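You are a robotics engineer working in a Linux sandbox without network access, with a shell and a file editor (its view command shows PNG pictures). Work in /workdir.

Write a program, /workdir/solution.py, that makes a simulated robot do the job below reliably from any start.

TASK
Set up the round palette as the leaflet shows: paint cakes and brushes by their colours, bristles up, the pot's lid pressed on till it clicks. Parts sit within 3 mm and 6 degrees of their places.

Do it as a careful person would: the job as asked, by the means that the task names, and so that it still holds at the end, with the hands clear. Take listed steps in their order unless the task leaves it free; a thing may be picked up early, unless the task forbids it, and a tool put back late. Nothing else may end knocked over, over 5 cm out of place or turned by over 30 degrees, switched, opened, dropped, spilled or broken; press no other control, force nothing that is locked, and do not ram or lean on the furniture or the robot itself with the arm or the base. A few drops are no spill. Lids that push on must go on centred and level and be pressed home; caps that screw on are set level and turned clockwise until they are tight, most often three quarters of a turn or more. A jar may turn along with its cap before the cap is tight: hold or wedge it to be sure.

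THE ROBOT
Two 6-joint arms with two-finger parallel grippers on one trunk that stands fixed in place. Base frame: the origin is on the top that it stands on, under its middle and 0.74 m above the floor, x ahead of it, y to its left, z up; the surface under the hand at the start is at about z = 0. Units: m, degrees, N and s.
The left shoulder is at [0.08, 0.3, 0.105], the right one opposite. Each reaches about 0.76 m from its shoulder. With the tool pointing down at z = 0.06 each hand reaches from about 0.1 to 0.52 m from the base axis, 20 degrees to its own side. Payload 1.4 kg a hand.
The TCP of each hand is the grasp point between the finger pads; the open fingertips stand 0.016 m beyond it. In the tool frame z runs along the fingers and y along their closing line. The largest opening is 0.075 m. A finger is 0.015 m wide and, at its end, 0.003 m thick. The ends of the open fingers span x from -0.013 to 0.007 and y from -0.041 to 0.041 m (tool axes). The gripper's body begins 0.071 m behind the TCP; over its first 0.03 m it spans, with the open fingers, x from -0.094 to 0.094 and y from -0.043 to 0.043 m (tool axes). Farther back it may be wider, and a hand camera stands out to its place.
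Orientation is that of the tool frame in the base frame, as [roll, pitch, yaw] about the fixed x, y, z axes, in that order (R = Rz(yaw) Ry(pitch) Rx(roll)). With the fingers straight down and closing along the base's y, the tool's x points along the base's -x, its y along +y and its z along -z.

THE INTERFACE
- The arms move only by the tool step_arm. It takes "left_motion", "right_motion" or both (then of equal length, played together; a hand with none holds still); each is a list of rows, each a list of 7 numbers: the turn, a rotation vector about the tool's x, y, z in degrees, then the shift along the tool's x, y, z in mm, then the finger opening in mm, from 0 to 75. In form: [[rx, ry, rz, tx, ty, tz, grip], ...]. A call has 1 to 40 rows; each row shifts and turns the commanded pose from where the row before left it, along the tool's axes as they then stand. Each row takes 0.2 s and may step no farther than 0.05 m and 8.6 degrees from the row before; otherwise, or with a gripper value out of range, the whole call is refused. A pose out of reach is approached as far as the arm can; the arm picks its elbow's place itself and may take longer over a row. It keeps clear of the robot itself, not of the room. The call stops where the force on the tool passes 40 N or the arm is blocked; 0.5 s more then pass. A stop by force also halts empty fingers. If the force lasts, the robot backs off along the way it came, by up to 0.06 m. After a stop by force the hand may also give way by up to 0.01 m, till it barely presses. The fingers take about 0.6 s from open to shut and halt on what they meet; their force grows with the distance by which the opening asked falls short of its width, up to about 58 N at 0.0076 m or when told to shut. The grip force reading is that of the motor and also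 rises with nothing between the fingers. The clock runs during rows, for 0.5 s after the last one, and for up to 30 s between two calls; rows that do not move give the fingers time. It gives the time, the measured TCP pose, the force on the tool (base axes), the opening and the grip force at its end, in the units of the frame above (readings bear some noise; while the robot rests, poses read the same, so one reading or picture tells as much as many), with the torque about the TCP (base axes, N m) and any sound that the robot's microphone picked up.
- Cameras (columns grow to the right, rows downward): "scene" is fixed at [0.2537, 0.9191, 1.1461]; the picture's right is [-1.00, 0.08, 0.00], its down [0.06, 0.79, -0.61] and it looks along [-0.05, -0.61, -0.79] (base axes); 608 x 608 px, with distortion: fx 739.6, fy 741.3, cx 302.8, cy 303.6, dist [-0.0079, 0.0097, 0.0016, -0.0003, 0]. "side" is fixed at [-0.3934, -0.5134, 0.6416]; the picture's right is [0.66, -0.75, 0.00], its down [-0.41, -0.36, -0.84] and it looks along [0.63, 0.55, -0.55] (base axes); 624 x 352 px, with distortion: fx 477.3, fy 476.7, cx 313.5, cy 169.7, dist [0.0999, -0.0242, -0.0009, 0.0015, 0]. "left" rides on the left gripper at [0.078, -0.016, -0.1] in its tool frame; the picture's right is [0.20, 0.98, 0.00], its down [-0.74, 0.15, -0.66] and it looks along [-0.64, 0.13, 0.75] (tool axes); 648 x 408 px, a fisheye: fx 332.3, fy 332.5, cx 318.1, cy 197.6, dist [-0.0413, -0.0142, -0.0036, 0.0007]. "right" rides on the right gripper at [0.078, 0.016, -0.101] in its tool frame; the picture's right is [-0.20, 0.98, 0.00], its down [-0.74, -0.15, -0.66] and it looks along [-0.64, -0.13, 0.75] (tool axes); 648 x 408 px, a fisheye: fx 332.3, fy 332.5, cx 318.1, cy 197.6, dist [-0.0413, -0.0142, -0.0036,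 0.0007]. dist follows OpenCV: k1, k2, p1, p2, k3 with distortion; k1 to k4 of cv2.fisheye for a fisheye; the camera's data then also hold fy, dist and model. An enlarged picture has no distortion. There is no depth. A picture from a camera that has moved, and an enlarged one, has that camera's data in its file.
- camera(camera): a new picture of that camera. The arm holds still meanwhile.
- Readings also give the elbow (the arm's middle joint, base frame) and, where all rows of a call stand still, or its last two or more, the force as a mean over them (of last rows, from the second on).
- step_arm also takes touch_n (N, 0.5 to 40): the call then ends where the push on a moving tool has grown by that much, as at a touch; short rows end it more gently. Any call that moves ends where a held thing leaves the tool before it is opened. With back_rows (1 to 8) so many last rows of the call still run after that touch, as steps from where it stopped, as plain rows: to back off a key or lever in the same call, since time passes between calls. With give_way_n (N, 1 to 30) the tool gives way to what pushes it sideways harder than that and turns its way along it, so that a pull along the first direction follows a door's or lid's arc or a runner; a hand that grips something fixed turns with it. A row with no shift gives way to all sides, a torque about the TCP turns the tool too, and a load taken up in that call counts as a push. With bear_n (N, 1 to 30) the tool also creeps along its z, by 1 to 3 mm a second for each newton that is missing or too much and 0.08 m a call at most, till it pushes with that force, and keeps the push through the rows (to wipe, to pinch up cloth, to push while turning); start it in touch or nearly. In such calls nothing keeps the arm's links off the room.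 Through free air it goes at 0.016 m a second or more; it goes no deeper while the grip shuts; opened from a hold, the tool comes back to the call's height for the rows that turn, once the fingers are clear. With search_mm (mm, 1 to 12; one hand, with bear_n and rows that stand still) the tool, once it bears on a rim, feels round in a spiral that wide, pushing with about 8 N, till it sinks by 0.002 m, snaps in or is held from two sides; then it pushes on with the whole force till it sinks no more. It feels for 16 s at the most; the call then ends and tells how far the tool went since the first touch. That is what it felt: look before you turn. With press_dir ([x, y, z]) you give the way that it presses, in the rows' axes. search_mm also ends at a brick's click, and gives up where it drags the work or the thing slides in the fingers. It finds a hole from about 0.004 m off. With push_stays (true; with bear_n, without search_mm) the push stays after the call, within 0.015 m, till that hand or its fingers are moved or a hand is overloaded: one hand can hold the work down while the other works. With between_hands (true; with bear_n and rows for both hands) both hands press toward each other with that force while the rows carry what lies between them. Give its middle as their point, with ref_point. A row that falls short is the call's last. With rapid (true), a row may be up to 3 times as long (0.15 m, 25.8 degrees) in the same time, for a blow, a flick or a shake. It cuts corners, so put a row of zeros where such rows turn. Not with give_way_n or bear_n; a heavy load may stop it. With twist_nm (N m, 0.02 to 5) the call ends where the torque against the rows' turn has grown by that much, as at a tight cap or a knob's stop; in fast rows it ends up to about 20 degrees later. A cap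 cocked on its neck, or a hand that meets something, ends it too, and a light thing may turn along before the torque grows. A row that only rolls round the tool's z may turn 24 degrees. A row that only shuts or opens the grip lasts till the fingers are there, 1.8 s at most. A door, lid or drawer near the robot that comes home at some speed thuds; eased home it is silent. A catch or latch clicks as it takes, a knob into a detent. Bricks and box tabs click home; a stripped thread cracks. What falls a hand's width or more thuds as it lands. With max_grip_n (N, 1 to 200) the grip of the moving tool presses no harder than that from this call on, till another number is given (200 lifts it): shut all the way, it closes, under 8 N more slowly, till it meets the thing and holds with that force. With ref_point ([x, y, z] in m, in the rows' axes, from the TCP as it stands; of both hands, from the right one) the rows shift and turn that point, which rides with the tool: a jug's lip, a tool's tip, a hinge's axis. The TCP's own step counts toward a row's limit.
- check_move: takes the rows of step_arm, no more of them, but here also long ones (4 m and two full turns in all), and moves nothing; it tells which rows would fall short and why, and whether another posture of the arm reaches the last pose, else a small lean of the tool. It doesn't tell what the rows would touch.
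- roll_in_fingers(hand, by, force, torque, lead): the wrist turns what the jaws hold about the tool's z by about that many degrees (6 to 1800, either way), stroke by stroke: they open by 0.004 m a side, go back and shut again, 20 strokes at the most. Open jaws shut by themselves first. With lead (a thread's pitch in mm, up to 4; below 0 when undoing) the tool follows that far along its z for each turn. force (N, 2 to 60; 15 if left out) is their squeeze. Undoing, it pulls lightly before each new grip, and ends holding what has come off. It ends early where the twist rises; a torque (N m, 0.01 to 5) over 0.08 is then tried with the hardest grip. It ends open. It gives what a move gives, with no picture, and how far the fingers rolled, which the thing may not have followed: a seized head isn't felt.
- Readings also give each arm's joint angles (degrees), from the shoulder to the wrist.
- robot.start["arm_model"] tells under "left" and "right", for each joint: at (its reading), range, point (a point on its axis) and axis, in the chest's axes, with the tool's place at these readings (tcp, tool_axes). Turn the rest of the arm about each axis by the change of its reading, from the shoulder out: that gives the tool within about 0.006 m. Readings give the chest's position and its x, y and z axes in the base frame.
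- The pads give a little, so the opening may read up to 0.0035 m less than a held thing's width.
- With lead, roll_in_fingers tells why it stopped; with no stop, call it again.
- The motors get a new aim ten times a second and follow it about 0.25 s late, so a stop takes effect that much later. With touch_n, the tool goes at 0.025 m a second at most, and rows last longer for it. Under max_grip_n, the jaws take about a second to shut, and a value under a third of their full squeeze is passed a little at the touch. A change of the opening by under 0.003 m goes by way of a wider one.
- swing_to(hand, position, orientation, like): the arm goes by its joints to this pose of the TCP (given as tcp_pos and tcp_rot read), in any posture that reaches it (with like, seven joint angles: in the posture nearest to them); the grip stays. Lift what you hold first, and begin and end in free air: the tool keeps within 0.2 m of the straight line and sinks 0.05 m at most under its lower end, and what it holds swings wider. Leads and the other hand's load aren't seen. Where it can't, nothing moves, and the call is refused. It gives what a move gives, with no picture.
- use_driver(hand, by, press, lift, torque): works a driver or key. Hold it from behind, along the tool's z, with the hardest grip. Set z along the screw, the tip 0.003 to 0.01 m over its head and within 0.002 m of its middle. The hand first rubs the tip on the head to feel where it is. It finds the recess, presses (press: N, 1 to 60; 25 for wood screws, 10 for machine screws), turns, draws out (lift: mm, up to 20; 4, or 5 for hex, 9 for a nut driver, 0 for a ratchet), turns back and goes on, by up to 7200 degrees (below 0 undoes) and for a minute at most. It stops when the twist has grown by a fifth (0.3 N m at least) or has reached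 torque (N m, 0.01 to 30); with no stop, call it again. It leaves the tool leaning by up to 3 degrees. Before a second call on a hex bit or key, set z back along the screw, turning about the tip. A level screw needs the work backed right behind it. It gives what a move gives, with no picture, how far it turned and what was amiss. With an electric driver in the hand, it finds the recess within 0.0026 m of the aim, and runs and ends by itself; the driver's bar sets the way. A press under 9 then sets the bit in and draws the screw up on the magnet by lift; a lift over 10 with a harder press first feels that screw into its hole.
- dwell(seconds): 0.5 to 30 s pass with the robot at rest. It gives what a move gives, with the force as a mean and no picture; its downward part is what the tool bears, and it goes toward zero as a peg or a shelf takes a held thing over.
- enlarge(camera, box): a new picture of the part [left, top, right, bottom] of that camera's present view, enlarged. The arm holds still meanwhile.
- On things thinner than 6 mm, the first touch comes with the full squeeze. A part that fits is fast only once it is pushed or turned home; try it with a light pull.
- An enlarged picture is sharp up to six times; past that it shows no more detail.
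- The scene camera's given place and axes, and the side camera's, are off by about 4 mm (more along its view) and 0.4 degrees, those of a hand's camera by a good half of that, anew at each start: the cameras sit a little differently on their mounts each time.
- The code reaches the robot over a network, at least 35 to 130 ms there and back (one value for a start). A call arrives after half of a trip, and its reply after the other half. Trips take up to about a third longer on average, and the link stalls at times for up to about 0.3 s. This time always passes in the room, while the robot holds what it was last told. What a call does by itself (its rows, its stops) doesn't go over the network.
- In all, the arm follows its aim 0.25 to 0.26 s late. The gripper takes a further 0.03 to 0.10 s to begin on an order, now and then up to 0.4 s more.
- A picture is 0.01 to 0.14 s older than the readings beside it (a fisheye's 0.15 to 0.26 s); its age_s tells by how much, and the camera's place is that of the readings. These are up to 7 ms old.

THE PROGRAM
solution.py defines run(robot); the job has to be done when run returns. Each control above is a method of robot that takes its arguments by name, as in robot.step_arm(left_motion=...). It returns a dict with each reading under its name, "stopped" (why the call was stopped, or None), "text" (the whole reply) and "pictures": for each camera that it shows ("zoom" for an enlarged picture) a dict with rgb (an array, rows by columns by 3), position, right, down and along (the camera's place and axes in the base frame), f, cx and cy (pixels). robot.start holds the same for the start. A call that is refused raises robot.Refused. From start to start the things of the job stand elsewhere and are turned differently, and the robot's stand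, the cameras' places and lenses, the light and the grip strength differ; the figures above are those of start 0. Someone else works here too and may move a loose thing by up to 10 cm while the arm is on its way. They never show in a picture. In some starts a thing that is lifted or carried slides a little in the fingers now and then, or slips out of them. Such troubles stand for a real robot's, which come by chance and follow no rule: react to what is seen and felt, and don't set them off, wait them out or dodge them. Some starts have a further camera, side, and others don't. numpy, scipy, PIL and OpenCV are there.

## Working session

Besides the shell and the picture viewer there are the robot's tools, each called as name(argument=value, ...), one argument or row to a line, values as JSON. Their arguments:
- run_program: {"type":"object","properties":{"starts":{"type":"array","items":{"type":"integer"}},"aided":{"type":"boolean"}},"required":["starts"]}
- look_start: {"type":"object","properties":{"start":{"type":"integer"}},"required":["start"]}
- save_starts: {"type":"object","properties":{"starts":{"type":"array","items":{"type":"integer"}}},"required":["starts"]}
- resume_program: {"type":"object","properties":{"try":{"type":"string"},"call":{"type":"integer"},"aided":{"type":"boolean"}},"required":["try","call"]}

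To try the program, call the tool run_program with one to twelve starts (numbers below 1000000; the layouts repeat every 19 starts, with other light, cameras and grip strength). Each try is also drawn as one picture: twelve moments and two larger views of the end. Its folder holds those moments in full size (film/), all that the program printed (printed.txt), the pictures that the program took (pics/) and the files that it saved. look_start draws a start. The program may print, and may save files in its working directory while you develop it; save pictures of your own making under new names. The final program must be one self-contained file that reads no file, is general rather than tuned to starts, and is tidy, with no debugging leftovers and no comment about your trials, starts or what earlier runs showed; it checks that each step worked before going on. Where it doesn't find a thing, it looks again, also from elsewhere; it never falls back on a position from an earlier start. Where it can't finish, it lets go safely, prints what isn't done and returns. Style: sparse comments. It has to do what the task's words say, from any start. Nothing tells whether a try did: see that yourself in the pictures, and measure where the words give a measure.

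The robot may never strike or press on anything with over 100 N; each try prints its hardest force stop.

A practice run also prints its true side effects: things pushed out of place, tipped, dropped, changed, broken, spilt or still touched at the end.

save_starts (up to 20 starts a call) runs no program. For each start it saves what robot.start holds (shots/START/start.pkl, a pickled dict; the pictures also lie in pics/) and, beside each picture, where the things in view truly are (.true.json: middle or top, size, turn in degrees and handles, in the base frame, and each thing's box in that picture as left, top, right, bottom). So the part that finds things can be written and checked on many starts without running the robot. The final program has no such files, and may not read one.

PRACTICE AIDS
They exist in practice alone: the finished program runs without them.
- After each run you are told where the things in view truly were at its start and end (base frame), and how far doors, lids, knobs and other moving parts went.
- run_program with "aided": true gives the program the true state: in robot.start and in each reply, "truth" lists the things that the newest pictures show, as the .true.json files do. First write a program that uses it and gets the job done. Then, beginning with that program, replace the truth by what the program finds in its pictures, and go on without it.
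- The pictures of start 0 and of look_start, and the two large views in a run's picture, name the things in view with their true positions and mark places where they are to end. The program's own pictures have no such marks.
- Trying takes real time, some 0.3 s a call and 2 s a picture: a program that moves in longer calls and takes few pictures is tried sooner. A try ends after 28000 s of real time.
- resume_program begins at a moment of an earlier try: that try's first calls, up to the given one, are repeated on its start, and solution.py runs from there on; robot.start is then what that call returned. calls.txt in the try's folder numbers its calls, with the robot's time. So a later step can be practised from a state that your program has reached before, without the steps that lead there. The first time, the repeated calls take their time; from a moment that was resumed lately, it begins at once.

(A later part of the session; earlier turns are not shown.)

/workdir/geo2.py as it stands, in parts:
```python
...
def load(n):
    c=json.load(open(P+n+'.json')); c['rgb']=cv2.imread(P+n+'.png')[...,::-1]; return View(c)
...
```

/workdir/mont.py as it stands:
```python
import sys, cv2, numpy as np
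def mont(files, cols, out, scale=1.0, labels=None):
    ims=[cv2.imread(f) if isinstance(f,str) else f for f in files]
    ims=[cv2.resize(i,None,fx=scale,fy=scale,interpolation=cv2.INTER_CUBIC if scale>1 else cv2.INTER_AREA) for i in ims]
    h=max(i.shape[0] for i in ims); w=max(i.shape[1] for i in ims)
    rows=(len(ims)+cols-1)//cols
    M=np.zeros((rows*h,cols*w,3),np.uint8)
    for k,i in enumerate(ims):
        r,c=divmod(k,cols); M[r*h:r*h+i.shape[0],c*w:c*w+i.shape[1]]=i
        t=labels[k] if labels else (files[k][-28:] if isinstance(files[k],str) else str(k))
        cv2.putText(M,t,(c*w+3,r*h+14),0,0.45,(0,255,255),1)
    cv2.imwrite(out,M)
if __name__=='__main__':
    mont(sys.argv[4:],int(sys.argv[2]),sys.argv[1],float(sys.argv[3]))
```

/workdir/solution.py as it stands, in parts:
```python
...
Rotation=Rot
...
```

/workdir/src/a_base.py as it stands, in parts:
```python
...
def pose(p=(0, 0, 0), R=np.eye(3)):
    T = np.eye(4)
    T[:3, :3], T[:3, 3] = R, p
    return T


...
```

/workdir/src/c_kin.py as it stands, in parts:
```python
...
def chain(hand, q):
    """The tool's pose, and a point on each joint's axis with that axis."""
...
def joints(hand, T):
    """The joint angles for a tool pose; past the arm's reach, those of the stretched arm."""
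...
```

```bash
cd /workdir && cat src/b_vision.py src/c_kin.py
```

```text
RING = 'pink red orange yellow white grey black brown green teal blue purple'.split()
TINTS = {
    'pink': (205, 122, 152), 'red': (165, 45, 42), 'orange': (205, 108, 42), 'yellow': (208, 170, 45),
    'white': (212, 212, 208), 'grey': (134, 135, 137), 'black': (44, 44, 46), 'brown': (96, 62, 42),
    'green': (62, 126, 56), 'teal': (46, 132, 132), 'blue': (52, 80, 150), 'purple': (92, 58, 125),
    'dish': (70, 100, 125), 'pot': (135, 178, 160), 'lid': (205, 108, 42),
    'plate': (200, 196, 180), 'board': (168, 142, 100), 'table': (100, 128, 104),
}


def tone(rgb):
    """Two chroma coordinates and log brightness."""
    c = np.asarray(rgb, np.float32) + 10
    total = c.sum(-1)
    return np.stack([(c[..., 0] - c[..., 1]) / total, (c[..., 0] + c[..., 1] - 2 * c[..., 2]) / (1.73 * total),
                     np.log(total / 3)], -1)


def unlike(tones, name):
    """Distance from a reference colour; shade counts for little."""
    ref = tone(TINTS[name])
    d = tones - ref
    strength = np.hypot(*ref[:2])
    along = ref[:2] / max(strength, 1e-6)
    a = (d[..., 0] * along[0] + d[..., 1] * along[1]) / (0.02 + 0.17 * strength)
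    b = (d[..., 1] * along[0] - d[..., 0] * along[1]) / (0.02 + 0.05 * strength)
    return np.sqrt(a * a + b * b + (d[..., 2] / np.where(d[..., 2] < 0, 0.4, 0.25)) ** 2)


def around(n):
    a = np.arange(n) * 2 * np.pi / n
    radial = np.stack([np.cos(a), np.sin(a), np.zeros(n)], 1)
    return radial, np.cross(Z, radial)


class Edges:
    """Points on the edges of a model, with their tangents, outward ways, inner colours and weights."""

    def __init__(self):
        self.parts = []

    def add(self, P, tangent, out, tint, weight):
        if len(P):
            self.parts.append((P, tangent + 0 * P, out + 0 * P, np.full(len(P), tint, object), np.full(len(P), weight)))

    def circle(self, c, r, tint='', n=24, weight=1.0, eye=None, side=0, inward=False):
        radial, tangent = around(n)
        if side:
            keep = radial @ unit((eye - c) * [1, 1, 0]) * side > 0.2
            radial, tangent = radial[keep], tangent[keep]
        self.add(c + r * radial, tangent, -radial if inward else radial, tint, weight)

    def outline(self, c, r, height, eye, tint='', n=48, weight=1.0, fillet=0.001, ends=(-1, 1)):
        """The silhouette of an upright cylinder with rounded edges that stands on c."""
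        radial, tangent = around(n)
        for end in ends:
            P = c + (r - fillet) * radial + Z * (height - fillet if end > 0 else fillet)
            m = unit(np.cross(tangent, P - eye))
            m *= np.sign((m * radial).sum(1))[:, None]
            keep = m[:, 2] * end > 0
            self.add((P + fillet * m)[keep], tangent[keep], m[keep], tint, weight)
        far = norm((eye - c)[:2])
        count = int(height * n / (2 * np.pi * r) * min(1.0, far / norm(eye - c) + 0.1))
        if far > r and count:
            for side in (-1, 1):
                m = heading(bearing(eye - c) + side * np.degrees(np.arccos(r / far)))
                self.add(c + r * m + np.outer((np.arange(count) + 0.5) / count * height, Z), Z, m, tint, weight)

    def placed(self, T):
        P, tangent, out, tint, weight = (np.concatenate(x) for x in zip(*self.parts))
        return apply(T, P), tangent @ T[:3, :3].T, out @ T[:3, :3].T, tint, weight


def hidden(P, eye, solids, margin=0.0008):
    """Which points lie behind one of the tubes (pose, inner radius, outer radius, height)."""
    out = np.zeros(len(P), bool)
    skip = 0.003 / np.linalg.norm(eye - P, axis=1)
    for T, inner, outer, height in solids:
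        A = (P - T[:3, 3]) @ T[:3, :3]
        D = (eye - P) @ T[:3, :3]
        rise = np.where(np.abs(D[:, 2]) < 1e-9, 1e-9, D[:, 2])
        ta, tb = -A[:, 2] / rise, (height - A[:, 2]) / rise
        t0, t1 = np.maximum(np.minimum(ta, tb), skip), np.minimum(np.maximum(ta, tb), 1)
        near = np.clip(-(A[:, :2] * D[:, :2]).sum(1) / ((D[:, :2] ** 2).sum(1) + 1e-12), t0, t1)
        r = [np.linalg.norm(A[:, :2] + t[:, None] * D[:, :2], axis=1) for t in (near, t0, t1)]
        own = (np.linalg.norm(A[:, :2], axis=1) < outer + 2e-4) & (np.linalg.norm(A[:, :2], axis=1) > inner - 2e-4) \
            & (A[:, 2] > -2e-4) & (A[:, 2] < height + 2e-4)
        m = np.where(own, -0.001, margin)
        out |= (t1 > t0) & (r[0] < outer + m) & (np.maximum(r[1], r[2]) > inner - m)
    return out


def edge_strength(view, uv, normal, tint, reach):
    """How much like the expected edge each place along the normals looks."""
    s = np.arange(-reach - 2.5, reach + 2.6, 0.5)
    line = view.sample(uv[:, None] + s[None, :, None] * normal[:, None]) * view.gain
    slope = np.linalg.norm(line[:, 6:-4] - line[:, 4:-6], axis=-1)
    strength = slope.copy()
    tones = tone(line)
    for name in set(tint) - {''}:
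        k = tint == name
        d = unlike(tones[k], name)
        inside, outside = d[:, :-10], d[:, 10:]
        strength[k] *= np.clip(0.3 + 0.7 * (outside - inside), 0.02, 1) / (1 + (inside / 3.0) ** 4)
    return s[5:-5], strength, slope


def edge_samples(view, edges, solids):
    P, tangent, out, tint, weight = edges
    uv = view.project(P)
    t = view.project(P + 1e-4 * tangent) - uv
    normal = unit(t)[:, ::-1] * [1, -1]
    normal *= np.where(((view.project(P + 1e-4 * out) - uv) * normal).sum(1) < 0, -1, 1)[:, None]
    ok = view.open_at(uv) & ((P - view.eye) @ view.T[:3, 2] > 0.01)
    ok[ok] = ~hidden(P[ok], view.eye, solids)
    return P[ok], uv[ok], normal[ok], tint[ok], weight[ok]


def find_edges(view, edges, solids, reach):
    P, uv, normal, tint, weight = edge_samples(view, edges, solids)
    if len(P) == 0:
        return P, uv, normal, weight, 0.0
    s, strength, slope = edge_strength(view, uv, normal, tint, reach)
    peak = np.zeros_like(strength)
    peak[:, 1:-1] = strength[:, 1:-1] * (slope[:, 1:-1] >= slope[:, :-2]) * (slope[:, 1:-1] > slope[:, 2:])
    k = np.clip((np.sqrt(peak) * np.exp(-0.5 * (s / (0.9 * reach)) ** 2)).argmax(1), 1, len(s) - 2)
    i = np.arange(len(P))
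    a, b, c = slope[i, k - 1], slope[i, k], slope[i, k + 1]
    at = s[k] + 0.25 * np.clip((a - c) / np.minimum(a - 2 * b + c, -1e-6), -1, 1)
    found = np.clip((peak[i, k] - 1.5) / 6, 0, 1)
    return P, uv + at[:, None] * normal, normal, weight * found, weight.sum()


class Fit:
    def __init__(self, T, share, count, spread):
        self.T, self.share, self.count, self.spread = T, share, count, spread


def track(views, model, T, sigma, reaches=(8, 5, 3, 2, 2), solids=(), centre=None, axes=np.eye(3), prior=None):
    """Fits a model's pose to the edges in the views.

    sigma is how far it may shift (m) along the axes and turn (degrees) about them from the prior pose.
    """
    prior = T if prior is None else prior
    centre = prior[:3, 3] if centre is None else centre
    sigma = np.r_[sigma[:3], np.radians(sigma[3:])]
    scale = np.kron(np.eye(2), axes) * sigma
    d = np.r_[apply(T @ inv(prior), centre) - centre, rotvec(T[:3, :3] @ prior[:3, :3].T)]
    x = np.linalg.solve(scale, d)
    share, count, H = 0.0, 0.0, np.eye(6)
    for reach in reaches:
        T = nudge(scale @ x, centre) @ prior
        rows, errors, weights, total = [], [], [], 0.0
        for view in views:
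            edges, own = model(apply(inv(T), view.eye))
            blocks = list(solids) + [(T @ s[0],) + s[1:] for s in own]
            P, uv, normal, w, seen = find_edges(view, edges.placed(T), blocks, reach)
            total += seen
            if len(P):
                base = view.project(P)
                pivot = centre + (scale @ x)[:3]
                moved = [view.project(apply(nudge(scale[:, j] * 0.01, pivot), P)) for j in range(6)]
                rows.append(np.stack([((m - base) * normal).sum(1) * 100 for m in moved], 1))
                errors.append(((uv - base) * normal).sum(1))
                weights.append(w)
        if not rows:
            return Fit(T, 0.0, 0.0, scale @ scale.T)
        J, e, w = np.concatenate(rows), np.concatenate(errors), np.concatenate(weights)
        dx = np.zeros(6)
        for width in np.geomspace(reach, max(0.5, reach / 5), 6):
            k = w / (1 + ((e - J @ dx) / width) ** 2) ** 2
            H = J.T @ (J * k[:, None]) + np.eye(6)
            dx = np.linalg.solve(H, J.T @ (k * e) - x)
        x = x + dx
        count = float((w * (np.abs(e - J @ dx) < 1.0)).sum())
        share = count / max(total, 1e-6)
    return Fit(nudge(scale @ x, centre) @ prior, share, count, scale @ np.linalg.inv(H) @ scale.T)


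WELLS = {name: 0.098 * heading(15 + 30 * i) for i, name in enumerate(RING)}
SOCKETS = {'red': np.array([-0.032, -0.052, 0]), 'yellow': np.array([0, -0.052, 0]), 'blue': np.array([0.032, -0.052, 0])}
SEATS = {'pot': np.array([0.032, 0.014, 0]), 'dish': np.array([-0.040, 0.014, 0])}


def palette_model(filled=()):
    def model(eye):
        edges, solids = Edges(), []
        edges.outline(-0.010 * Z, 0.130, 0.010, eye, 'plate', 160, 0.5, 0.0015, (1,))
        for name, c in WELLS.items():
            weight = 0.4 if name == 'white' else 1.0
            if name not in filled:
                edges.circle(c, 0.0064, name, 20, weight)
            edges.circle(c * 0.1224 / 0.098, 0.0042, name, 14, weight)
            solids.append((pose(c), 0.0155, 0.019, 0.006))
        for name, c in SOCKETS.items():
            edges.outline(c, 0.0108, 0.036, eye, name, 28)
            solids.append((pose(c), 0.0, 0.0108, 0.036))
        solids += [(pose(SEATS['pot']), 0.0255, 0.030, 0.010), (pose(SEATS['dish']), 0.0215, 0.026, 0.005)]
        return edges, solids
    return model


SIDE = {'left': 1, 'right': -1}
UPPER, FORE, BEND, WRIST = 0.264, 0.2522, 13.77, 0.074
HAND = np.array([0.044, 0.0, 0.1664])
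LIMITS = np.array([[-140, -86, 4, -86.5, -85, -115], [140, 115, 172, 86.5, 85, 115]])


def base_of(hand):
    return np.array([0.06, 0.3 * SIDE[hand], 0.105])


def about(k, degrees):
    c, s = np.cos(np.radians(degrees)), np.sin(np.radians(degrees))
    return np.array([[[1, 0, 0], [0, c, -s], [0, s, c]], [[c, 0, s], [0, 1, 0], [-s, 0, c]],
                     [[c, -s, 0], [s, c, 0], [0, 0, 1]]][k])


def chain(hand, q):
    """The tool's pose, and a point on each joint's axis with that axis."""
    R0 = about(2, q[0])
    shoulder = base_of(hand) + 0.02 * R0[:, 0]
    elbow = shoulder + UPPER * R0 @ about(1, q[1])[:, 2]
    wrist = elbow + FORE * R0 @ about(1, q[1] + q[2] - BEND)[:, 2]
    R1 = R0 @ about(1, q[1] + q[2] + q[3])
    centre = wrist + WRIST * R1[:, 2]
    R = R1 @ about(0, q[4]) @ about(2, q[5])
    points = np.array([base_of(hand), shoulder, elbow, wrist, centre, centre])
    return pose(centre + R @ HAND, R), points, np.array([Z, R0[:, 1], R0[:, 1], R0[:, 1], R1[:, 0], R[:, 2]])


def joints(hand, T):
    """The joint angles for a tool pose; past the arm's reach, those of the stretched arm."""
    R = T[:3, :3]
    centre = T[:3, 3] - R @ HAND - base_of(hand)
    yaw = bearing(centre)
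    M = about(2, -yaw) @ R
    pitch = np.degrees(np.arctan2(M[0, 2], M[2, 2])) % 360
    M = about(1, -pitch) @ M
    r = norm(centre[:2]) - 0.02 - WRIST * np.sin(np.radians(pitch))
    z = centre[2] - WRIST * np.cos(np.radians(pitch))
    fold = np.arccos(np.clip((r * r + z * z - UPPER ** 2 - FORE ** 2) / (2 * UPPER * FORE), -1, 1))
    lift = np.degrees(np.arctan2(r, z) - np.arctan2(FORE * np.sin(fold), UPPER + FORE * np.cos(fold)))
    elbow = np.degrees(fold) + BEND
    return np.array([yaw, lift, elbow, pitch - lift - elbow, np.degrees(np.arctan2(-M[1, 2], M[2, 2])),
                     np.degrees(np.arctan2(-M[0, 1], M[0, 0]))])


def gravity(hand, q):
    """The torque of the links' weight about each joint, from rough masses."""
    T, points, axes = chain(hand, q)
    places = [(points[1] + points[2]) / 2, (points[2] + points[3]) / 2, (points[3] + points[4]) / 2,
              points[4] + 0.02 * T[:3, 2], apply(T, [-0.036, 0, -0.08])]
    loads = np.array([1.3, 1.0, 0.45, 0.4, 0.7])
    return np.array([np.cross(loads[max(j - 1, 0):] @ (places[max(j - 1, 0):] - points[j]), -9.81 * Z) @ axes[j]
                     for j in range(6)])
```

```bash
cd /workdir && cat cal1.py cal3.py exlib.py tl.py solution.py
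```

```text
from tl import *
import sys,time
for f in ('a_base','b_vision'): exec(open(f'src/{f}.py').read())
def marks():
    P=[c for c in WELLS.values()]+[c*.1224/.098 for c in WELLS.values()]+[c+Z*z for z in (.012,.03) for c in SOCKETS.values()]
    return np.array(P),RING*2+list(SOCKETS)*2
def coarse(v,T):
    P,names=marks(); P=apply(T,P)
    tones=tone(v.smooth*v.gain)
    maps={n:cv2.GaussianBlur((np.exp(-.5*(unlike(tones,n)/2)**2)*v.free).astype(np.float32),(0,0),2) for n in RING if n not in('white','grey','black')}
    a=np.radians(np.arange(-9,9.1,.6)); g=np.stack(np.meshgrid(a,a,np.radians(np.arange(-6,6.1,1.5))),-1).reshape(-1,3)@v.T[:3,:3].T
    R=Rotation.from_rotvec(g).as_matrix(); sc=np.zeros(len(g))
    for p,n in zip(P,names):
        if n in maps:
            uv=v.project(R@(p-v.eye)+v.eye); sc+=v.sample(uv,maps[n])*v.open_at(uv)
    k=sc.argmax(); return nudge(np.r_[0,0,0,g[k]],v.eye)@T,sc[k]
def show(v,model,T,solids=(),im=None,sc=1,col=(255,0,255)):
    if im is None: im=cv2.resize(np.ascontiguousarray(v.rgb[...,::-1]),None,fx=sc,fy=sc,interpolation=cv2.INTER_CUBIC)
    e,own=model(apply(inv(T),v.eye)); P,uv,n,t,w=edge_samples(v,e.placed(T),list(solids)+[(T@s[0],)+s[1:] for s in own])
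    for p in (uv+.5)*sc-.5: cv2.circle(im,(int(p[0]*8),int(p[1]*8)),5,col,-1,cv2.LINE_AA,3)
    return im
if __name__=='__main__':
  for run,oy in eval(sys.argv[1]):
    out=[];ims=[]
    for e in pics(run):
        if e[3] not in('cal','hyst'): continue
        v=View(e[4]); h=e[1]
        dark=((v.smooth.max(2)<75)&(np.ptp(v.smooth,axis=2)<16)).astype(np.uint8); dark=cv2.morphologyEx(dark,cv2.MORPH_CLOSE,np.ones((9,9),np.uint8))
        n,lab=cv2.connectedComponents(dark); v.free[cv2.dilate((lab==lab[400,320]).astype(np.uint8),np.ones((9,9),np.uint8))>0]=0
        T0=pose([.313,.008+oy,.022])
        T,sc=coarse(v,T0)
        f=track([v],palette_model(),T,[.02]*3+[6]*3,(12,8,5,3,2,2),prior=T0)
        out.append((h,e[3],e[5],v.T,inv(f.T)@v.T,f.share,f.count,f.spread))
        ims.append(show(v,palette_model(),f.T))
    print(run,' '.join('%.2f/%d'%(o[5],o[6]) for o in out))
    pickle.dump(out,open(f'runs/{run}/cal.pkl','wb'))
  mont(ims[::8],3,'v/a.png')
import pickle
for f in ('a_base','c_kin'): exec(open(f'src/{f}.py').read())
np.set_printoptions(precision=2,suppress=True,linewidth=170)
def tool(r,h): return pose(r[h+'_tcp_pos'],Rotation.from_euler('xyz',r[h+'_tcp_rot'],degrees=True).as_matrix())
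def qread(r,h):
    q=np.array(r[h+'_joint angles'])[[0,1,3,4,5,6]]; q[4]-=90
    if h=='left': q*=[-1,1,1,1,-1,-1]
    return q
def paths(run):
    L=pickle.load(open(f'runs/{run}/log.pkl','rb')); out=[]; cur={'left':[],'right':[]}; last={}
    for e in L:
        if e[0]=='step':
            h=e[1]; T=tool(e[4],h); Ts=[T]
            for row in e[2][::-1][:-1]:
                T=T@inv(pose(np.array(row[3:6])/1e3,Rotation.from_rotvec(row[:3],degrees=True).as_matrix())); Ts.append(T)
            cur[h]+=[joints(h,t) for t in Ts[::-1]]
        elif e[3] in('cal','hyst'): out.append(np.array(cur[e[1]]))
    return out
def playstate(P,b):
    x=P[0].copy()
    for q in P: x=np.clip(x,q-b,q+b)
    return (x-P[-1])/b
if __name__=='__main__':
  for run,oy in (('004_start4',-.1),('004_start0',0)):
    D=pickle.load(open(f'runs/{run}/cal.pkl','rb')); PP=paths(run)
    for h in ('right','left'):
        d=[(x,p) for x,p in zip(D,PP) if x[0]==h and x[5]>.85]
        Q=np.array([joints(h,tool(x[2],h)) for x,p in d]); print(run,h,'ik-read',(Q-[qread(x[2],h) for x,p in d]).mean(0),(Q-[qread(x[2],h) for x,p in d]).std(0))
        G=np.array([gravity(h,q) for q in Q]); S=np.array([playstate(p,np.full(6,.5)) for x,p in d])
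        M=[inv(tool(x[2],h))@x[3] for x,p in d]; M0=blend(M[0],M[1],.5)
        def parts(y): return pose([.313+y[0],.008+oy+y[1],.022+y[2]],turn(Z,y[3])),y[4:10],y[10:16],y[16:22],M0@nudge(np.r_[y[22:25],np.radians(y[25:28])],np.zeros(3))
        def res(y):
            T0,off,sag,pl,M=parts(y); o=[]
            for (x,p),q,g,s in zip(d,Q,G,S):
                A=chain(h,q+off+sag*g+pl*s)[0]; B=T0@x[4]@inv(M)
                o.append(np.r_[(B[:3,3]-A[:3,3])*1e3,np.degrees(rotvec(B[:3,:3]@A[:3,:3].T))*3])
            return np.concatenate(o+[y/np.r_[.02,.02,.0005,3,[3]*6,[1]*6,[1]*6,[.002]*3,[.3]*3]])
        s=least_squares(res,np.zeros(28),x_scale=np.r_[[1e-3]*3,[1]*19,[1e-3]*3,[1]*3]); y=s.x
        print(' pal',y[:3]*1e3,y[3].round(2),'off',y[4:10],'\n sag',y[10:16],'play',y[16:22],'mount',y[22:25]*1e3,y[25:28])
        print(' res',s.fun[:-28].reshape(-1,6).std(0)/[1,1,1,3,3,3])
        T0,off,sag,pl,M=parts(y)
        E=np.array([joints(h,T0@x[4]@inv(M))-q-off for (x,p),q in zip(d,Q)])
        if h=='right' and oy:
            for e,g,s in zip(E,G,S): print('   ',e,g.round(1),s.round(1))
import numpy as np, pickle, time, cv2
from scipy.spatial.transform import Rotation as Rot
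DOWN=np.diag([-1.,1,-1])
BASE={'left':np.array([.06,.3]),'right':np.array([.06,-.3])}
def rz(a): return Rot.from_euler('z',a,degrees=True).as_matrix()
def ry(a): return Rot.from_euler('y',a,degrees=True).as_matrix()
def rx(a): return Rot.from_euler('x',a,degrees=True).as_matrix()
class X:
    def __init__(s,robot):
        s.robot=robot; s.r=robot.start; s.g={'left':75,'right':75}; s.log=[]; s.n=0
    def pose(s,h):
        return np.array(s.r[h+'_tcp_pos']), Rot.from_euler('xyz',s.r[h+'_tcp_rot'],degrees=True).as_matrix()
    def rows(s,h,p,R,step=.035,g=None):
        p0,R0=s.pose(h)
        if R is None: R=R0
        p=np.array(p,float)
        rv=Rot.from_matrix(R0.T@R).as_rotvec()
        n=int(max(1,np.ceil(np.linalg.norm(p-p0)/step),np.ceil(np.degrees(np.linalg.norm(rv))/8)))
        out=[]; Rc=R0
        for i in range(n):
            out.append([*np.degrees(rv/n),*(Rc.T@(p-p0)/n*1000),s.g[h]])
            Rc=Rc@Rot.from_rotvec(rv/n).as_matrix()
        return [[float(x) for x in r] for r in out]
    def step(s,h,rows,**k):
        s.r=s.robot.step_arm(**{h+'_motion':rows},**k)
        s.log.append(('step',h,rows,k,{a:b for a,b in s.r.items() if a not in('pictures','text')}))
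        if s.r['stopped']: print('stopped',s.r['stopped'])
        return s.r
    def go(s,h,p,R=None,step=.035,fix=1,**k):
        rows=s.rows(h,p,R,step)
        for i in range(0,len(rows),40): s.step(h,rows[i:i+40],**k)
        for i in range(fix):
            if np.linalg.norm(s.pose(h)[0]-p)>.0015 and not s.r['stopped']: s.step(h,s.rows(h,p,R,step),**k)
        return s.r
    def grip(s,h,g,**k):
        s.g[h]=g; return s.step(h,[[0,0,0,0,0,0,g]],**k)
    def pic(s,c,box=None,tag=''):
        if box is None: r=s.robot.camera(camera=c); p=r['pictures'][c]
        else: r=s.robot.enlarge(camera=c,box=[int(b) for b in box]); p=r['pictures']['zoom']
        s.log.append(('pic',c,box,tag,p,{a:b for a,b in s.r.items() if a not in('pictures','text')},r.get('truth')))
        return p
    def proj(s,c,P):
        p=s.robot.start['pictures'][c]; d=np.array(P)-p['position']; z=d@p['along']
        return np.array([p['cx']+p['f']*(d@p['right'])/z,p['cy']+p['f']*(d@p['down'])/z])
    def zoom(s,c,P,half=50,tag=''):
        u,v=s.proj(c,P); H,W=s.robot.start['pictures'][c]['rgb'].shape[:2]
        u=np.clip(u,half,W-half); v=np.clip(v,half,H-half)
        return s.pic(c,[u-half,v-half,u+half,v+half],tag)
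    def save(s): pickle.dump(s.log,open('log.pkl','wb'))
import pickle, numpy as np, cv2
from mont import mont
def pics(run): return [e for e in pickle.load(open(f'runs/{run}/log.pkl','rb')) if e[0]=='pic']
def bgr(p): return np.ascontiguousarray(p['rgb'][...,::-1])
import numpy as np, pickle, time, cv2
from scipy.spatial.transform import Rotation as Rot
DOWN=np.diag([-1.,1,-1])
BASE={'left':np.array([.06,.3]),'right':np.array([.06,-.3])}
def rz(a): return Rot.from_euler('z',a,degrees=True).as_matrix()
def ry(a): return Rot.from_euler('y',a,degrees=True).as_matrix()
def rx(a): return Rot.from_euler('x',a,degrees=True).as_matrix()
class X:
    def __init__(s,robot):
        s.robot=robot; s.r=robot.start; s.g={'left':75,'right':75}; s.log=[]; s.n=0
    def pose(s,h):
        return np.array(s.r[h+'_tcp_pos']), Rot.from_euler('xyz',s.r[h+'_tcp_rot'],degrees=True).as_matrix()
    def rows(s,h,p,R,step=.035,g=None):
        p0,R0=s.pose(h)
        if R is None: R=R0
        p=np.array(p,float)
        rv=Rot.from_matrix(R0.T@R).as_rotvec()
        n=int(max(1,np.ceil(np.linalg.norm(p-p0)/step),np.ceil(np.degrees(np.linalg.norm(rv))/8)))
        out=[]; Rc=R0
        for i in range(n):
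            out.append([*np.degrees(rv/n),*(Rc.T@(p-p0)/n*1000),s.g[h]])
            Rc=Rc@Rot.from_rotvec(rv/n).as_matrix()
        return [[float(x) for x in r] for r in out]
    def step(s,h,rows,**k):
        s.r=s.robot.step_arm(**{h+'_motion':rows},**k)
        s.log.append(('step',h,rows,k,{a:b for a,b in s.r.items() if a not in('pictures','text')}))
        if s.r['stopped']: print('stopped',s.r['stopped'])
        return s.r
    def go(s,h,p,R=None,step=.035,fix=1,**k):
        rows=s.rows(h,p,R,step)
        for i in range(0,len(rows),40): s.step(h,rows[i:i+40],**k)
        for i in range(fix):
            if np.linalg.norm(s.pose(h)[0]-p)>.0015 and not s.r['stopped']: s.step(h,s.rows(h,p,R,step),**k)
        return s.r
    def grip(s,h,g,**k):
        s.g[h]=g; return s.step(h,[[0,0,0,0,0,0,g]],**k)
    def pic(s,c,box=None,tag=''):
        if box is None: r=s.robot.camera(camera=c); p=r['pictures'][c]
        else: r=s.robot.enlarge(camera=c,box=[int(b) for b in box]); p=r['pictures']['zoom']
        s.log.append(('pic',c,box,tag,p,{a:b for a,b in s.r.items() if a not in('pictures','text')},r.get('truth')))
        return p
    def proj(s,c,P):
        p=s.robot.start['pictures'][c]; d=np.array(P)-p['position']; z=d@p['along']
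        return np.array([p['cx']+p['f']*(d@p['right'])/z,p['cy']+p['f']*(d@p['down'])/z])
    def zoom(s,c,P,half=50,tag=''):
        u,v=s.proj(c,P); H,W=s.robot.start['pictures'][c]['rgb'].shape[:2]
        u=np.clip(u,half,W-half); v=np.clip(v,half,H-half)
        return s.pic(c,[u-half,v-half,u+half,v+half],tag)
    def save(s): pickle.dump(s.log,open('log.pkl','wb'))
X_, Y, Z = np.eye(3)
DOWN = np.diag([-1.0, 1.0, -1.0])


def unit(v):
    v = np.asarray(v, float)
    return v / np.maximum(np.linalg.norm(v, axis=-1, keepdims=True), 1e-12)


def norm(v):
    return float(np.linalg.norm(v))


def turn(axis, degrees):
    return Rotation.from_rotvec(np.asarray(axis, float) * np.radians(degrees)).as_matrix()


def rotvec(R):
    return Rotation.from_matrix(R).as_rotvec()


def angle(a, b):
    return float(np.degrees(np.arccos(np.clip(unit(a) @ unit(b), -1, 1))))


def bearing(v):
    return float(np.degrees(np.arctan2(v[1], v[0])))


def wrap(degrees):
    return (degrees + 180) % 360 - 180


def heading(degrees):
    a = np.radians(degrees)
    return np.array([np.cos(a), np.sin(a), 0.0])


def align(a, b):
    """The shortest turn that takes direction a to direction b."""
    c = np.cross(a, b)
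    if norm(c) < 1e-9:
        c = np.cross(a, X if abs(a[0]) < 0.9 else Y)
    return turn(unit(c), angle(a, b))


def pose(p=(0, 0, 0), R=np.eye(3)):
    T = np.eye(4)
    T[:3, :3], T[:3, 3] = R, p
    return T


def inv(T):
    return pose(-T[:3, :3].T @ T[:3, 3], T[:3, :3].T)


def apply(T, P):
    return np.asarray(P, float) @ T[:3, :3].T + T[:3, 3]


def shifted(T, d):
    return pose(T[:3, 3] + d, T[:3, :3])


def nudge(d, centre):
    """The motion that turns by d[3:] about centre and shifts by d[:3]."""
    R = cv2.Rodrigues(np.asarray(d[3:], float))[0]
    return pose(centre - R @ centre + d[:3], R)


def blend(A, B, t):
    R = A[:3, :3] @ Rotation.from_rotvec(t * rotvec(A[:3, :3].T @ B[:3, :3])).as_matrix()
    return pose(A[:3, 3] + t * (B[:3, 3] - A[:3, 3]), R)


def gap(A, B):
    return norm(A[:3, 3] - B[:3, 3]), float(np.degrees(norm(rotvec(A[:3, :3].T @ B[:3, :3]))))


class View:
    """A picture with its lens and the best known pose of its camera."""

    def __init__(self, picture):
        self.rgb = np.asarray(picture['rgb'])
        self.height, self.width = self.rgb.shape[:2]
        self.f = np.array([picture['f'], picture.get('fy', picture['f'])])
        self.c = np.array([picture['cx'], picture['cy']])
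        self.model = picture.get('model')
        self.dist = np.array(picture.get('dist', [0.0] * 5), float)
        axes = np.array([picture['right'], picture['down'], picture['along']], float).T
        self.T = pose(picture['position'], Rotation.from_matrix(axes).as_matrix())
        self.smooth = cv2.GaussianBlur(self.rgb.astype(np.float32), (0, 0), 0.8)
        self.free = np.zeros((self.height, self.width), np.uint8)
        self.free[2:-2, 2:-2] = 1
        if self.model == 'fisheye':
            black = (self.rgb.max(2) < 6).astype(np.uint8)
            black[:, self.width // 5:-self.width // 5] = 0
            self.free[cv2.dilate(black, np.ones((7, 7), np.uint8)) > 0] = 0
        self.gain = np.ones(3)

    @property
    def eye(self):
        return self.T[:3, 3]

    def project(self, P):
        q = (np.asarray(P, float) - self.eye) @ self.T[:3, :3]
        k = self.dist
        if self.model == 'fisheye':
            r = np.maximum(np.hypot(q[..., 0], q[..., 1]), 1e-9)
            t = np.arctan2(r, q[..., 2])
            s = np.minimum(t, 1.3) ** 2
            xy = q[..., :2] * (t * (1 + s * (k[0] + s * (k[1] + s * (k[2] + s * k[3])))) / r)[..., None]
        else:
            xy = q[..., :2] / np.maximum(q[..., 2:], 1e-3)
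            if self.model:
                x, y = xy[..., 0], xy[..., 1]
                s = np.minimum(x * x + y * y, 1.0)
                g = 1 + s * (k[0] + s * (k[1] + s * k[4]))
                xy = np.stack([x * g + 2 * k[2] * x * y + k[3] * (s + 2 * x * x),
                               y * g + k[2] * (s + 2 * y * y) + 2 * k[3] * x * y], -1)
        return xy * self.f + self.c

    def rays(self, uv):
        xy = ((np.asarray(uv, float) - self.c) / self.f).reshape(-1, 1, 2)
        if self.model == 'fisheye':
            xy = cv2.fisheye.undistortPoints(xy, np.eye(3), self.dist[:4])
        elif self.model:
            xy = cv2.undistortPoints(xy, np.eye(3), self.dist)
        d = np.concatenate([xy[:, 0], np.ones((len(xy), 1))], 1)
        return (unit(d) @ self.T[:3, :3].T).reshape(np.shape(uv)[:-1] + (3,))

    def on_level(self, uv, z):
        d = self.rays(uv)
        return self.eye + d * ((z - self.eye[2]) / np.minimum(d[..., 2:], -0.05))

    def sample(self, uv, image=None):
        image = self.smooth if image is None else image
        flat = np.asarray(uv, np.float32).reshape(-1, 2)
        out = np.zeros((len(flat),) + image.shape[2:], np.float32)
        for i in range(0, len(flat), 30000):
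            part = np.clip(flat[None, i:i + 30000], -9000, 9000)
            out[i:i + 30000] = cv2.remap(image, part, None, cv2.INTER_LINEAR, borderMode=cv2.BORDER_REPLICATE)[0]
        return out.reshape(np.shape(uv)[:-1] + image.shape[2:])

    def open_at(self, uv):
        i = np.rint(np.clip(uv, 0, [self.width - 1, self.height - 1])).astype(int)
        return self.free[i[..., 1], i[..., 0]] > 0
Rotation=Rot


SIDE = {'left': 1, 'right': -1}
UPPER, FORE, BEND, WRIST = 0.264, 0.2522, 13.77, 0.074
HAND = np.array([0.044, 0.0, 0.1664])
LIMITS = np.array([[-140, -86, 4, -86.5, -85, -115], [140, 115, 172, 86.5, 85, 115]])


def base_of(hand):
    return np.array([0.06, 0.3 * SIDE[hand], 0.105])


def about(k, degrees):
    c, s = np.cos(np.radians(degrees)), np.sin(np.radians(degrees))
    return np.array([[[1, 0, 0], [0, c, -s], [0, s, c]], [[c, 0, s], [0, 1, 0], [-s, 0, c]],
                     [[c, -s, 0], [s, c, 0], [0, 0, 1]]][k])


def chain(hand, q):
    """The tool's pose, and a point on each joint's axis with that axis."""
    R0 = about(2, q[0])
    shoulder = base_of(hand) + 0.02 * R0[:, 0]
    elbow = shoulder + UPPER * R0 @ about(1, q[1])[:, 2]
    wrist = elbow + FORE * R0 @ about(1, q[1] + q[2] - BEND)[:, 2]
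    R1 = R0 @ about(1, q[1] + q[2] + q[3])
    centre = wrist + WRIST * R1[:, 2]
    R = R1 @ about(0, q[4]) @ about(2, q[5])
    points = np.array([base_of(hand), shoulder, elbow, wrist, centre, centre])
    return pose(centre + R @ HAND, R), points, np.array([Z, R0[:, 1], R0[:, 1], R0[:, 1], R1[:, 0], R[:, 2]])


def joints(hand, T):
    """The joint angles for a tool pose; past the arm's reach, those of the stretched arm."""
    R = T[:3, :3]
    centre = T[:3, 3] - R @ HAND - base_of(hand)
    yaw = bearing(centre)
    M = about(2, -yaw) @ R
    pitch = np.degrees(np.arctan2(M[0, 2], M[2, 2])) % 360
    M = about(1, -pitch) @ M
    r = norm(centre[:2]) - 0.02 - WRIST * np.sin(np.radians(pitch))
    z = centre[2] - WRIST * np.cos(np.radians(pitch))
    fold = np.arccos(np.clip((r * r + z * z - UPPER ** 2 - FORE ** 2) / (2 * UPPER * FORE), -1, 1))
    lift = np.degrees(np.arctan2(r, z) - np.arctan2(FORE * np.sin(fold), UPPER + FORE * np.cos(fold)))
    elbow = np.degrees(fold) + BEND
    return np.array([yaw, lift, elbow, pitch - lift - elbow, np.degrees(np.arctan2(-M[1, 2], M[2, 2])),
                     np.degrees(np.arctan2(-M[0, 1], M[0, 0]))])


def gravity(hand, q):
    """The torque of the links' weight about each joint, from rough masses."""
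    T, points, axes = chain(hand, q)
    places = [(points[1] + points[2]) / 2, (points[2] + points[3]) / 2, (points[3] + points[4]) / 2,
              points[4] + 0.02 * T[:3, 2], apply(T, [-0.036, 0, -0.08])]
    loads = np.array([1.3, 1.0, 0.45, 0.4, 0.7])
    return np.array([np.cross(loads[max(j - 1, 0):] @ (places[max(j - 1, 0):] - points[j]), -9.81 * Z) @ axes[j]
                     for j in range(6)])
def run(robot):
    x=X(robot)
    T=robot.start['truth']
    oy=[t for t in T if t['name']=='round brush'][0]['centre'][1]+.352
    C=np.array([.313,oy+.008,.022])
    rng=np.random.default_rng(int(abs(T[0]['centre'][0])*1e4))
    x.go('left',[.2,.58,.13],rz(60)@DOWN); x.go('right',[.2,-.58,.13],rz(-60)@DOWN)
    x.pic('scene',tag='scene'); x.zoom('scene',C,90,'palette')
    for h,sg in (('right',-1),('left',1)):
        x.go(h,[.3,sg*.3,.14],ry(-10)@DOWN)
        k=0; tries=0
        while k<30 and tries<200000:
            tries+=1
            p=np.array([rng.uniform(.15,.45),C[1]+rng.uniform(-.3,.3),rng.uniform(.1,.22)])
            az=bearing(p-base_of(h))
            R=rz(az+rng.uniform(-110,110))@ry(rng.uniform(-60,30))@rx(rng.uniform(-25,25))@DOWN
            Tt=pose(p,R); q=joints(h,Tt)
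            if (q<LIMITS[0]+5).any() or (q>LIMITS[1]-6).any() or q[2]<25 or q[2]>150: continue
            cam=apply(Tt,[.078,0,-.1]); d=(C-cam)@R
            if not(10<np.degrees(np.arctan2(-d[0],d[2]))<45) or abs(np.degrees(np.arctan2(d[1],np.hypot(d[0],d[2]))))>30 or (cam-C)[2]/norm(d)<.5: continue
            if (p+R@[.1,0,-.1])[2]<.1 or (p+R@[-.1,0,-.07])[2]<.11 or (p+R@[-.044,0,-.2])[0]>.46 or norm((cam-base_of(h))[:2])<.12: continue
            q0=joints(h,pose(*x.pose(h))); n=int(np.ceil(max(np.abs(q-q0).max()/5,gap(Tt,pose(*x.pose(h)))[1]/6)))+1
            Ts=[chain(h,q0+(q-q0)*t)[0] for t in np.linspace(0,1,n+1)]
            if n>36 or min(min(apply(t,P)[2] for P in([0,0,.016],[.1,0,-.1],[-.1,0,-.07])) for t in Ts)<.085: continue
            rows=[]
            for a,b in zip(Ts,Ts[1:]):
                D=inv(a)@b; rows.append([*map(float,np.degrees(rotvec(D[:3,:3]))),*map(float,D[:3,3]*1e3),75])
            if max(norm(r[:3]) for r in rows)>8.5 or max(norm(r[3:6]) for r in rows)>49: continue
            c=robot.check_move(**{h+'_motion':rows})
            if 'short' in c['text']: print(q.round(),c['text'][:200]); continue
            x.step(h,rows+[[0,0,0,0,0,0,75]]*3); x.pic(h,tag='cal'); k+=1
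        x.go(h,[.3,sg*.3,.16],ry(-20)@DOWN)
        x.go(h,[.2,sg*.58,.13],rz(sg*60)@DOWN)
    x.save()
```

```bash
cd /workdir && time python3 cal1.py "(('006_start4',-.1),('006_start3',0),('006_start14',-.2))"; ls runs/006_start3; grep -n -i block runs/006_start3/calls.txt | head; cat runs/006_start3/printed.txt | cut -c1-250 | tail -20
```

```text
006_start4 0.95/398 0.95/302 0.95/379 0.99/362 0.97/298 0.97/425 0.97/327 0.97/442 0.96/253 0.96/303 0.96/421 0.97/500 0.94/288 0.96/396 1.00/367 0.97/372 0.97/337 0.98/390 0.99/385 0.93/355 0.94/364 0.95/392 0.99/315 0.96/273 0.97/241 0.96/427 0.96/323 0.96/280 0.98/379 0.99/377 0.98/355 0.99/447 0.99/295 0.97/405 0.98/242 0.98/308 0.98/437 0.97/446 0.98/355 0.96/273 0.97/426 0.98/377 0.98/279 0.98/335 0.96/364 0.94/385 0.97/342 0.99/398 0.98/443 0.98/347 0.99/427 0.97/410 0.96/349 0.95/402 0.97/435 0.97/385 0.96/449 0.96/429 0.98/347 0.98/298
006_start3 0.95/315 0.97/454 0.96/328 0.97/351 0.97/264 0.96/264 0.97/391 0.95/290 0.94/368 0.98/392 0.95/431 0.93/301 0.96/485 0.94/482 0.91/256 0.91/439 0.93/413 0.91/319 0.97/379 0.98/356 0.93/311 0.93/411 0.93/334 0.94/441 0.95/377 0.98/197 0.91/343 0.97/467 0.96/307 0.96/369 0.98/327 0.96/415 0.99/330 0.98/472 0.97/366 0.98/425 0.97/392 0.98/379 0.99/365 0.97/452 0.99/325 0.98/339 0.99/363 1.00/247 0.98/363 0.96/304 0.99/368 0.98/390 0.99/371 0.92/350 0.97/362 0.98/385 0.98/422 0.99/454 0.96/445 0.96/394 0.97/320 0.98/294 0.99/377 0.98/446
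006_start14 0.96/393 0.97/387 0.99/403 0.95/220 0.98/377 0.97/475 0.99/417 0.99/353 0.99/302 0.97/282 0.98/463 0.98/256 0.98/384 0.97/331 0.26/106 0.99/414 0.98/192 0.97/356 0.99/302 0.98/412 0.96/340 0.99/481 0.98/449 0.99/220 0.96/305 0.97/276 0.98/374 1.00/260 0.99/364 0.99/338 0.85/348 0.94/413 0.96/305 0.53/160 0.90/346 0.94/431 0.07/27 1.00/358 0.92/362 0.95/385 0.51/196 0.81/261 0.96/386 0.96/355 0.98/338 0.93/344 0.95/409 0.91/409 0.92/442 0.88/356 0.94/284 0.98/339 0.97/394 0.92/379 0.90/314 0.93/428 0.92/351 0.98/353 0.98/381 0.94/404
cal.pkl
calls.txt
film
film.png
log.pkl
pics
printed.txt
solution.py
stopped stopped in row 10 (right hand): the arm was blocked; the commanded pose is now the measured one
stopped stopped in row 9 (right hand): the arm was blocked (forearm on something outside); the commanded pose is now the measured one
real	0m47.848s
user	0m46.645s
sys	0m1.242s
```

View /workdir/start0/pics/000_scene.png

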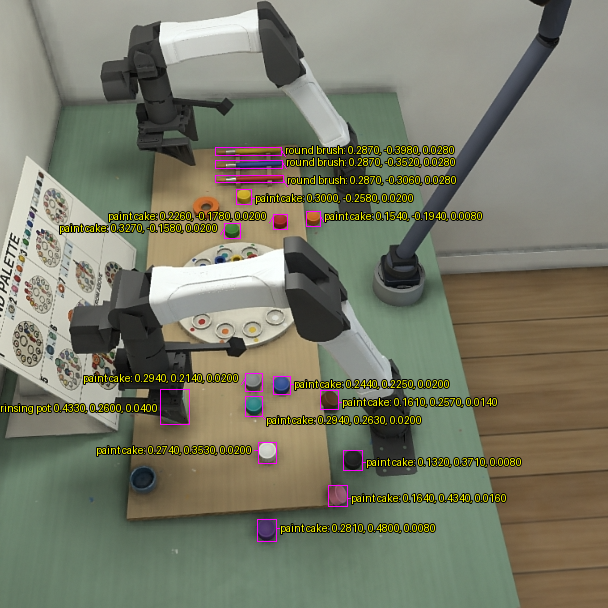

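```bash
cd /workdir && cat > /tmp/a.py <<'E'
import pickle,numpy as np
for f in ('a_base','c_kin'): exec(open(f'src/{f}.py').read())
np.set_printoptions(precision=3,suppress=True,linewidth=170)
L=pickle.load(open('runs/006_start3/log.pkl','rb'))
def tool(r,h): return pose(r[h+'_tcp_pos'],Rotation.from_euler('xyz',r[h+'_tcp_rot'],degrees=True).as_matrix())
for i,e in enumerate(L):
    if e[0]=='step' and e[4]['stopped']:
        r=e[4]; h=e[1]; q=joints(h,tool(r,h)); print(i,r['t'],r['stopped'],q,r[h+'_tcp_pos'],r[h+'_elbow'],r[h+'_wrist_force']); print(chain(h,q)[1])
s=pickle.load(open('shots/3/start.pkl','rb'))
for c,p in s['pictures'].items(): print(c,p['position'])
E
python3 /tmp/a.py; ls runs/006_start3/film
```

```text
2 6.0 stopped in row 10 (right hand): the arm was blocked; the commanded pose is now the measured one [-50.478  13.031  88.637  79.11    0.629  -2.078] [0.2383, -0.5215, 0.1317] [0.1125, -0.3612, 0.3615] [0.1, -1.5, 0.9]
[[ 0.06  -0.3    0.105]
 [ 0.073 -0.315  0.105]
 [ 0.111 -0.361  0.362]
 [ 0.271 -0.556  0.371]
 [ 0.27  -0.555  0.297]
 [ 0.27  -0.555  0.297]]
69 151.0 stopped in row 9 (right hand): the arm was blocked (forearm on something outside); the commanded pose is now the measured one [-55.339   6.913  93.475  76.931  -2.028  -6.735] [0.2148, -0.5226, 0.1397] [0.0887, -0.345, 0.367] [-0.4, 0.9, -0.6]
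[[ 0.06  -0.3    0.105]
 [ 0.071 -0.316  0.105]
 [ 0.089 -0.343  0.367]
 [ 0.233 -0.55   0.382]
 [ 0.235 -0.553  0.308]
 [ 0.235 -0.553  0.308]]
scene [0.282 0.892 1.134]
right [ 0.318 -0.283  0.233]
left [0.319 0.282 0.233]
side [-0.134  0.86   0.33 ]
00_0s.png
01_15s.png
02_35s.png
03_59s.png
04_78s.png
05_98s.png
06_124s.png
07_148s.png
08_185s.png
09_223s.png
10_270s.png
11_319s.png
```

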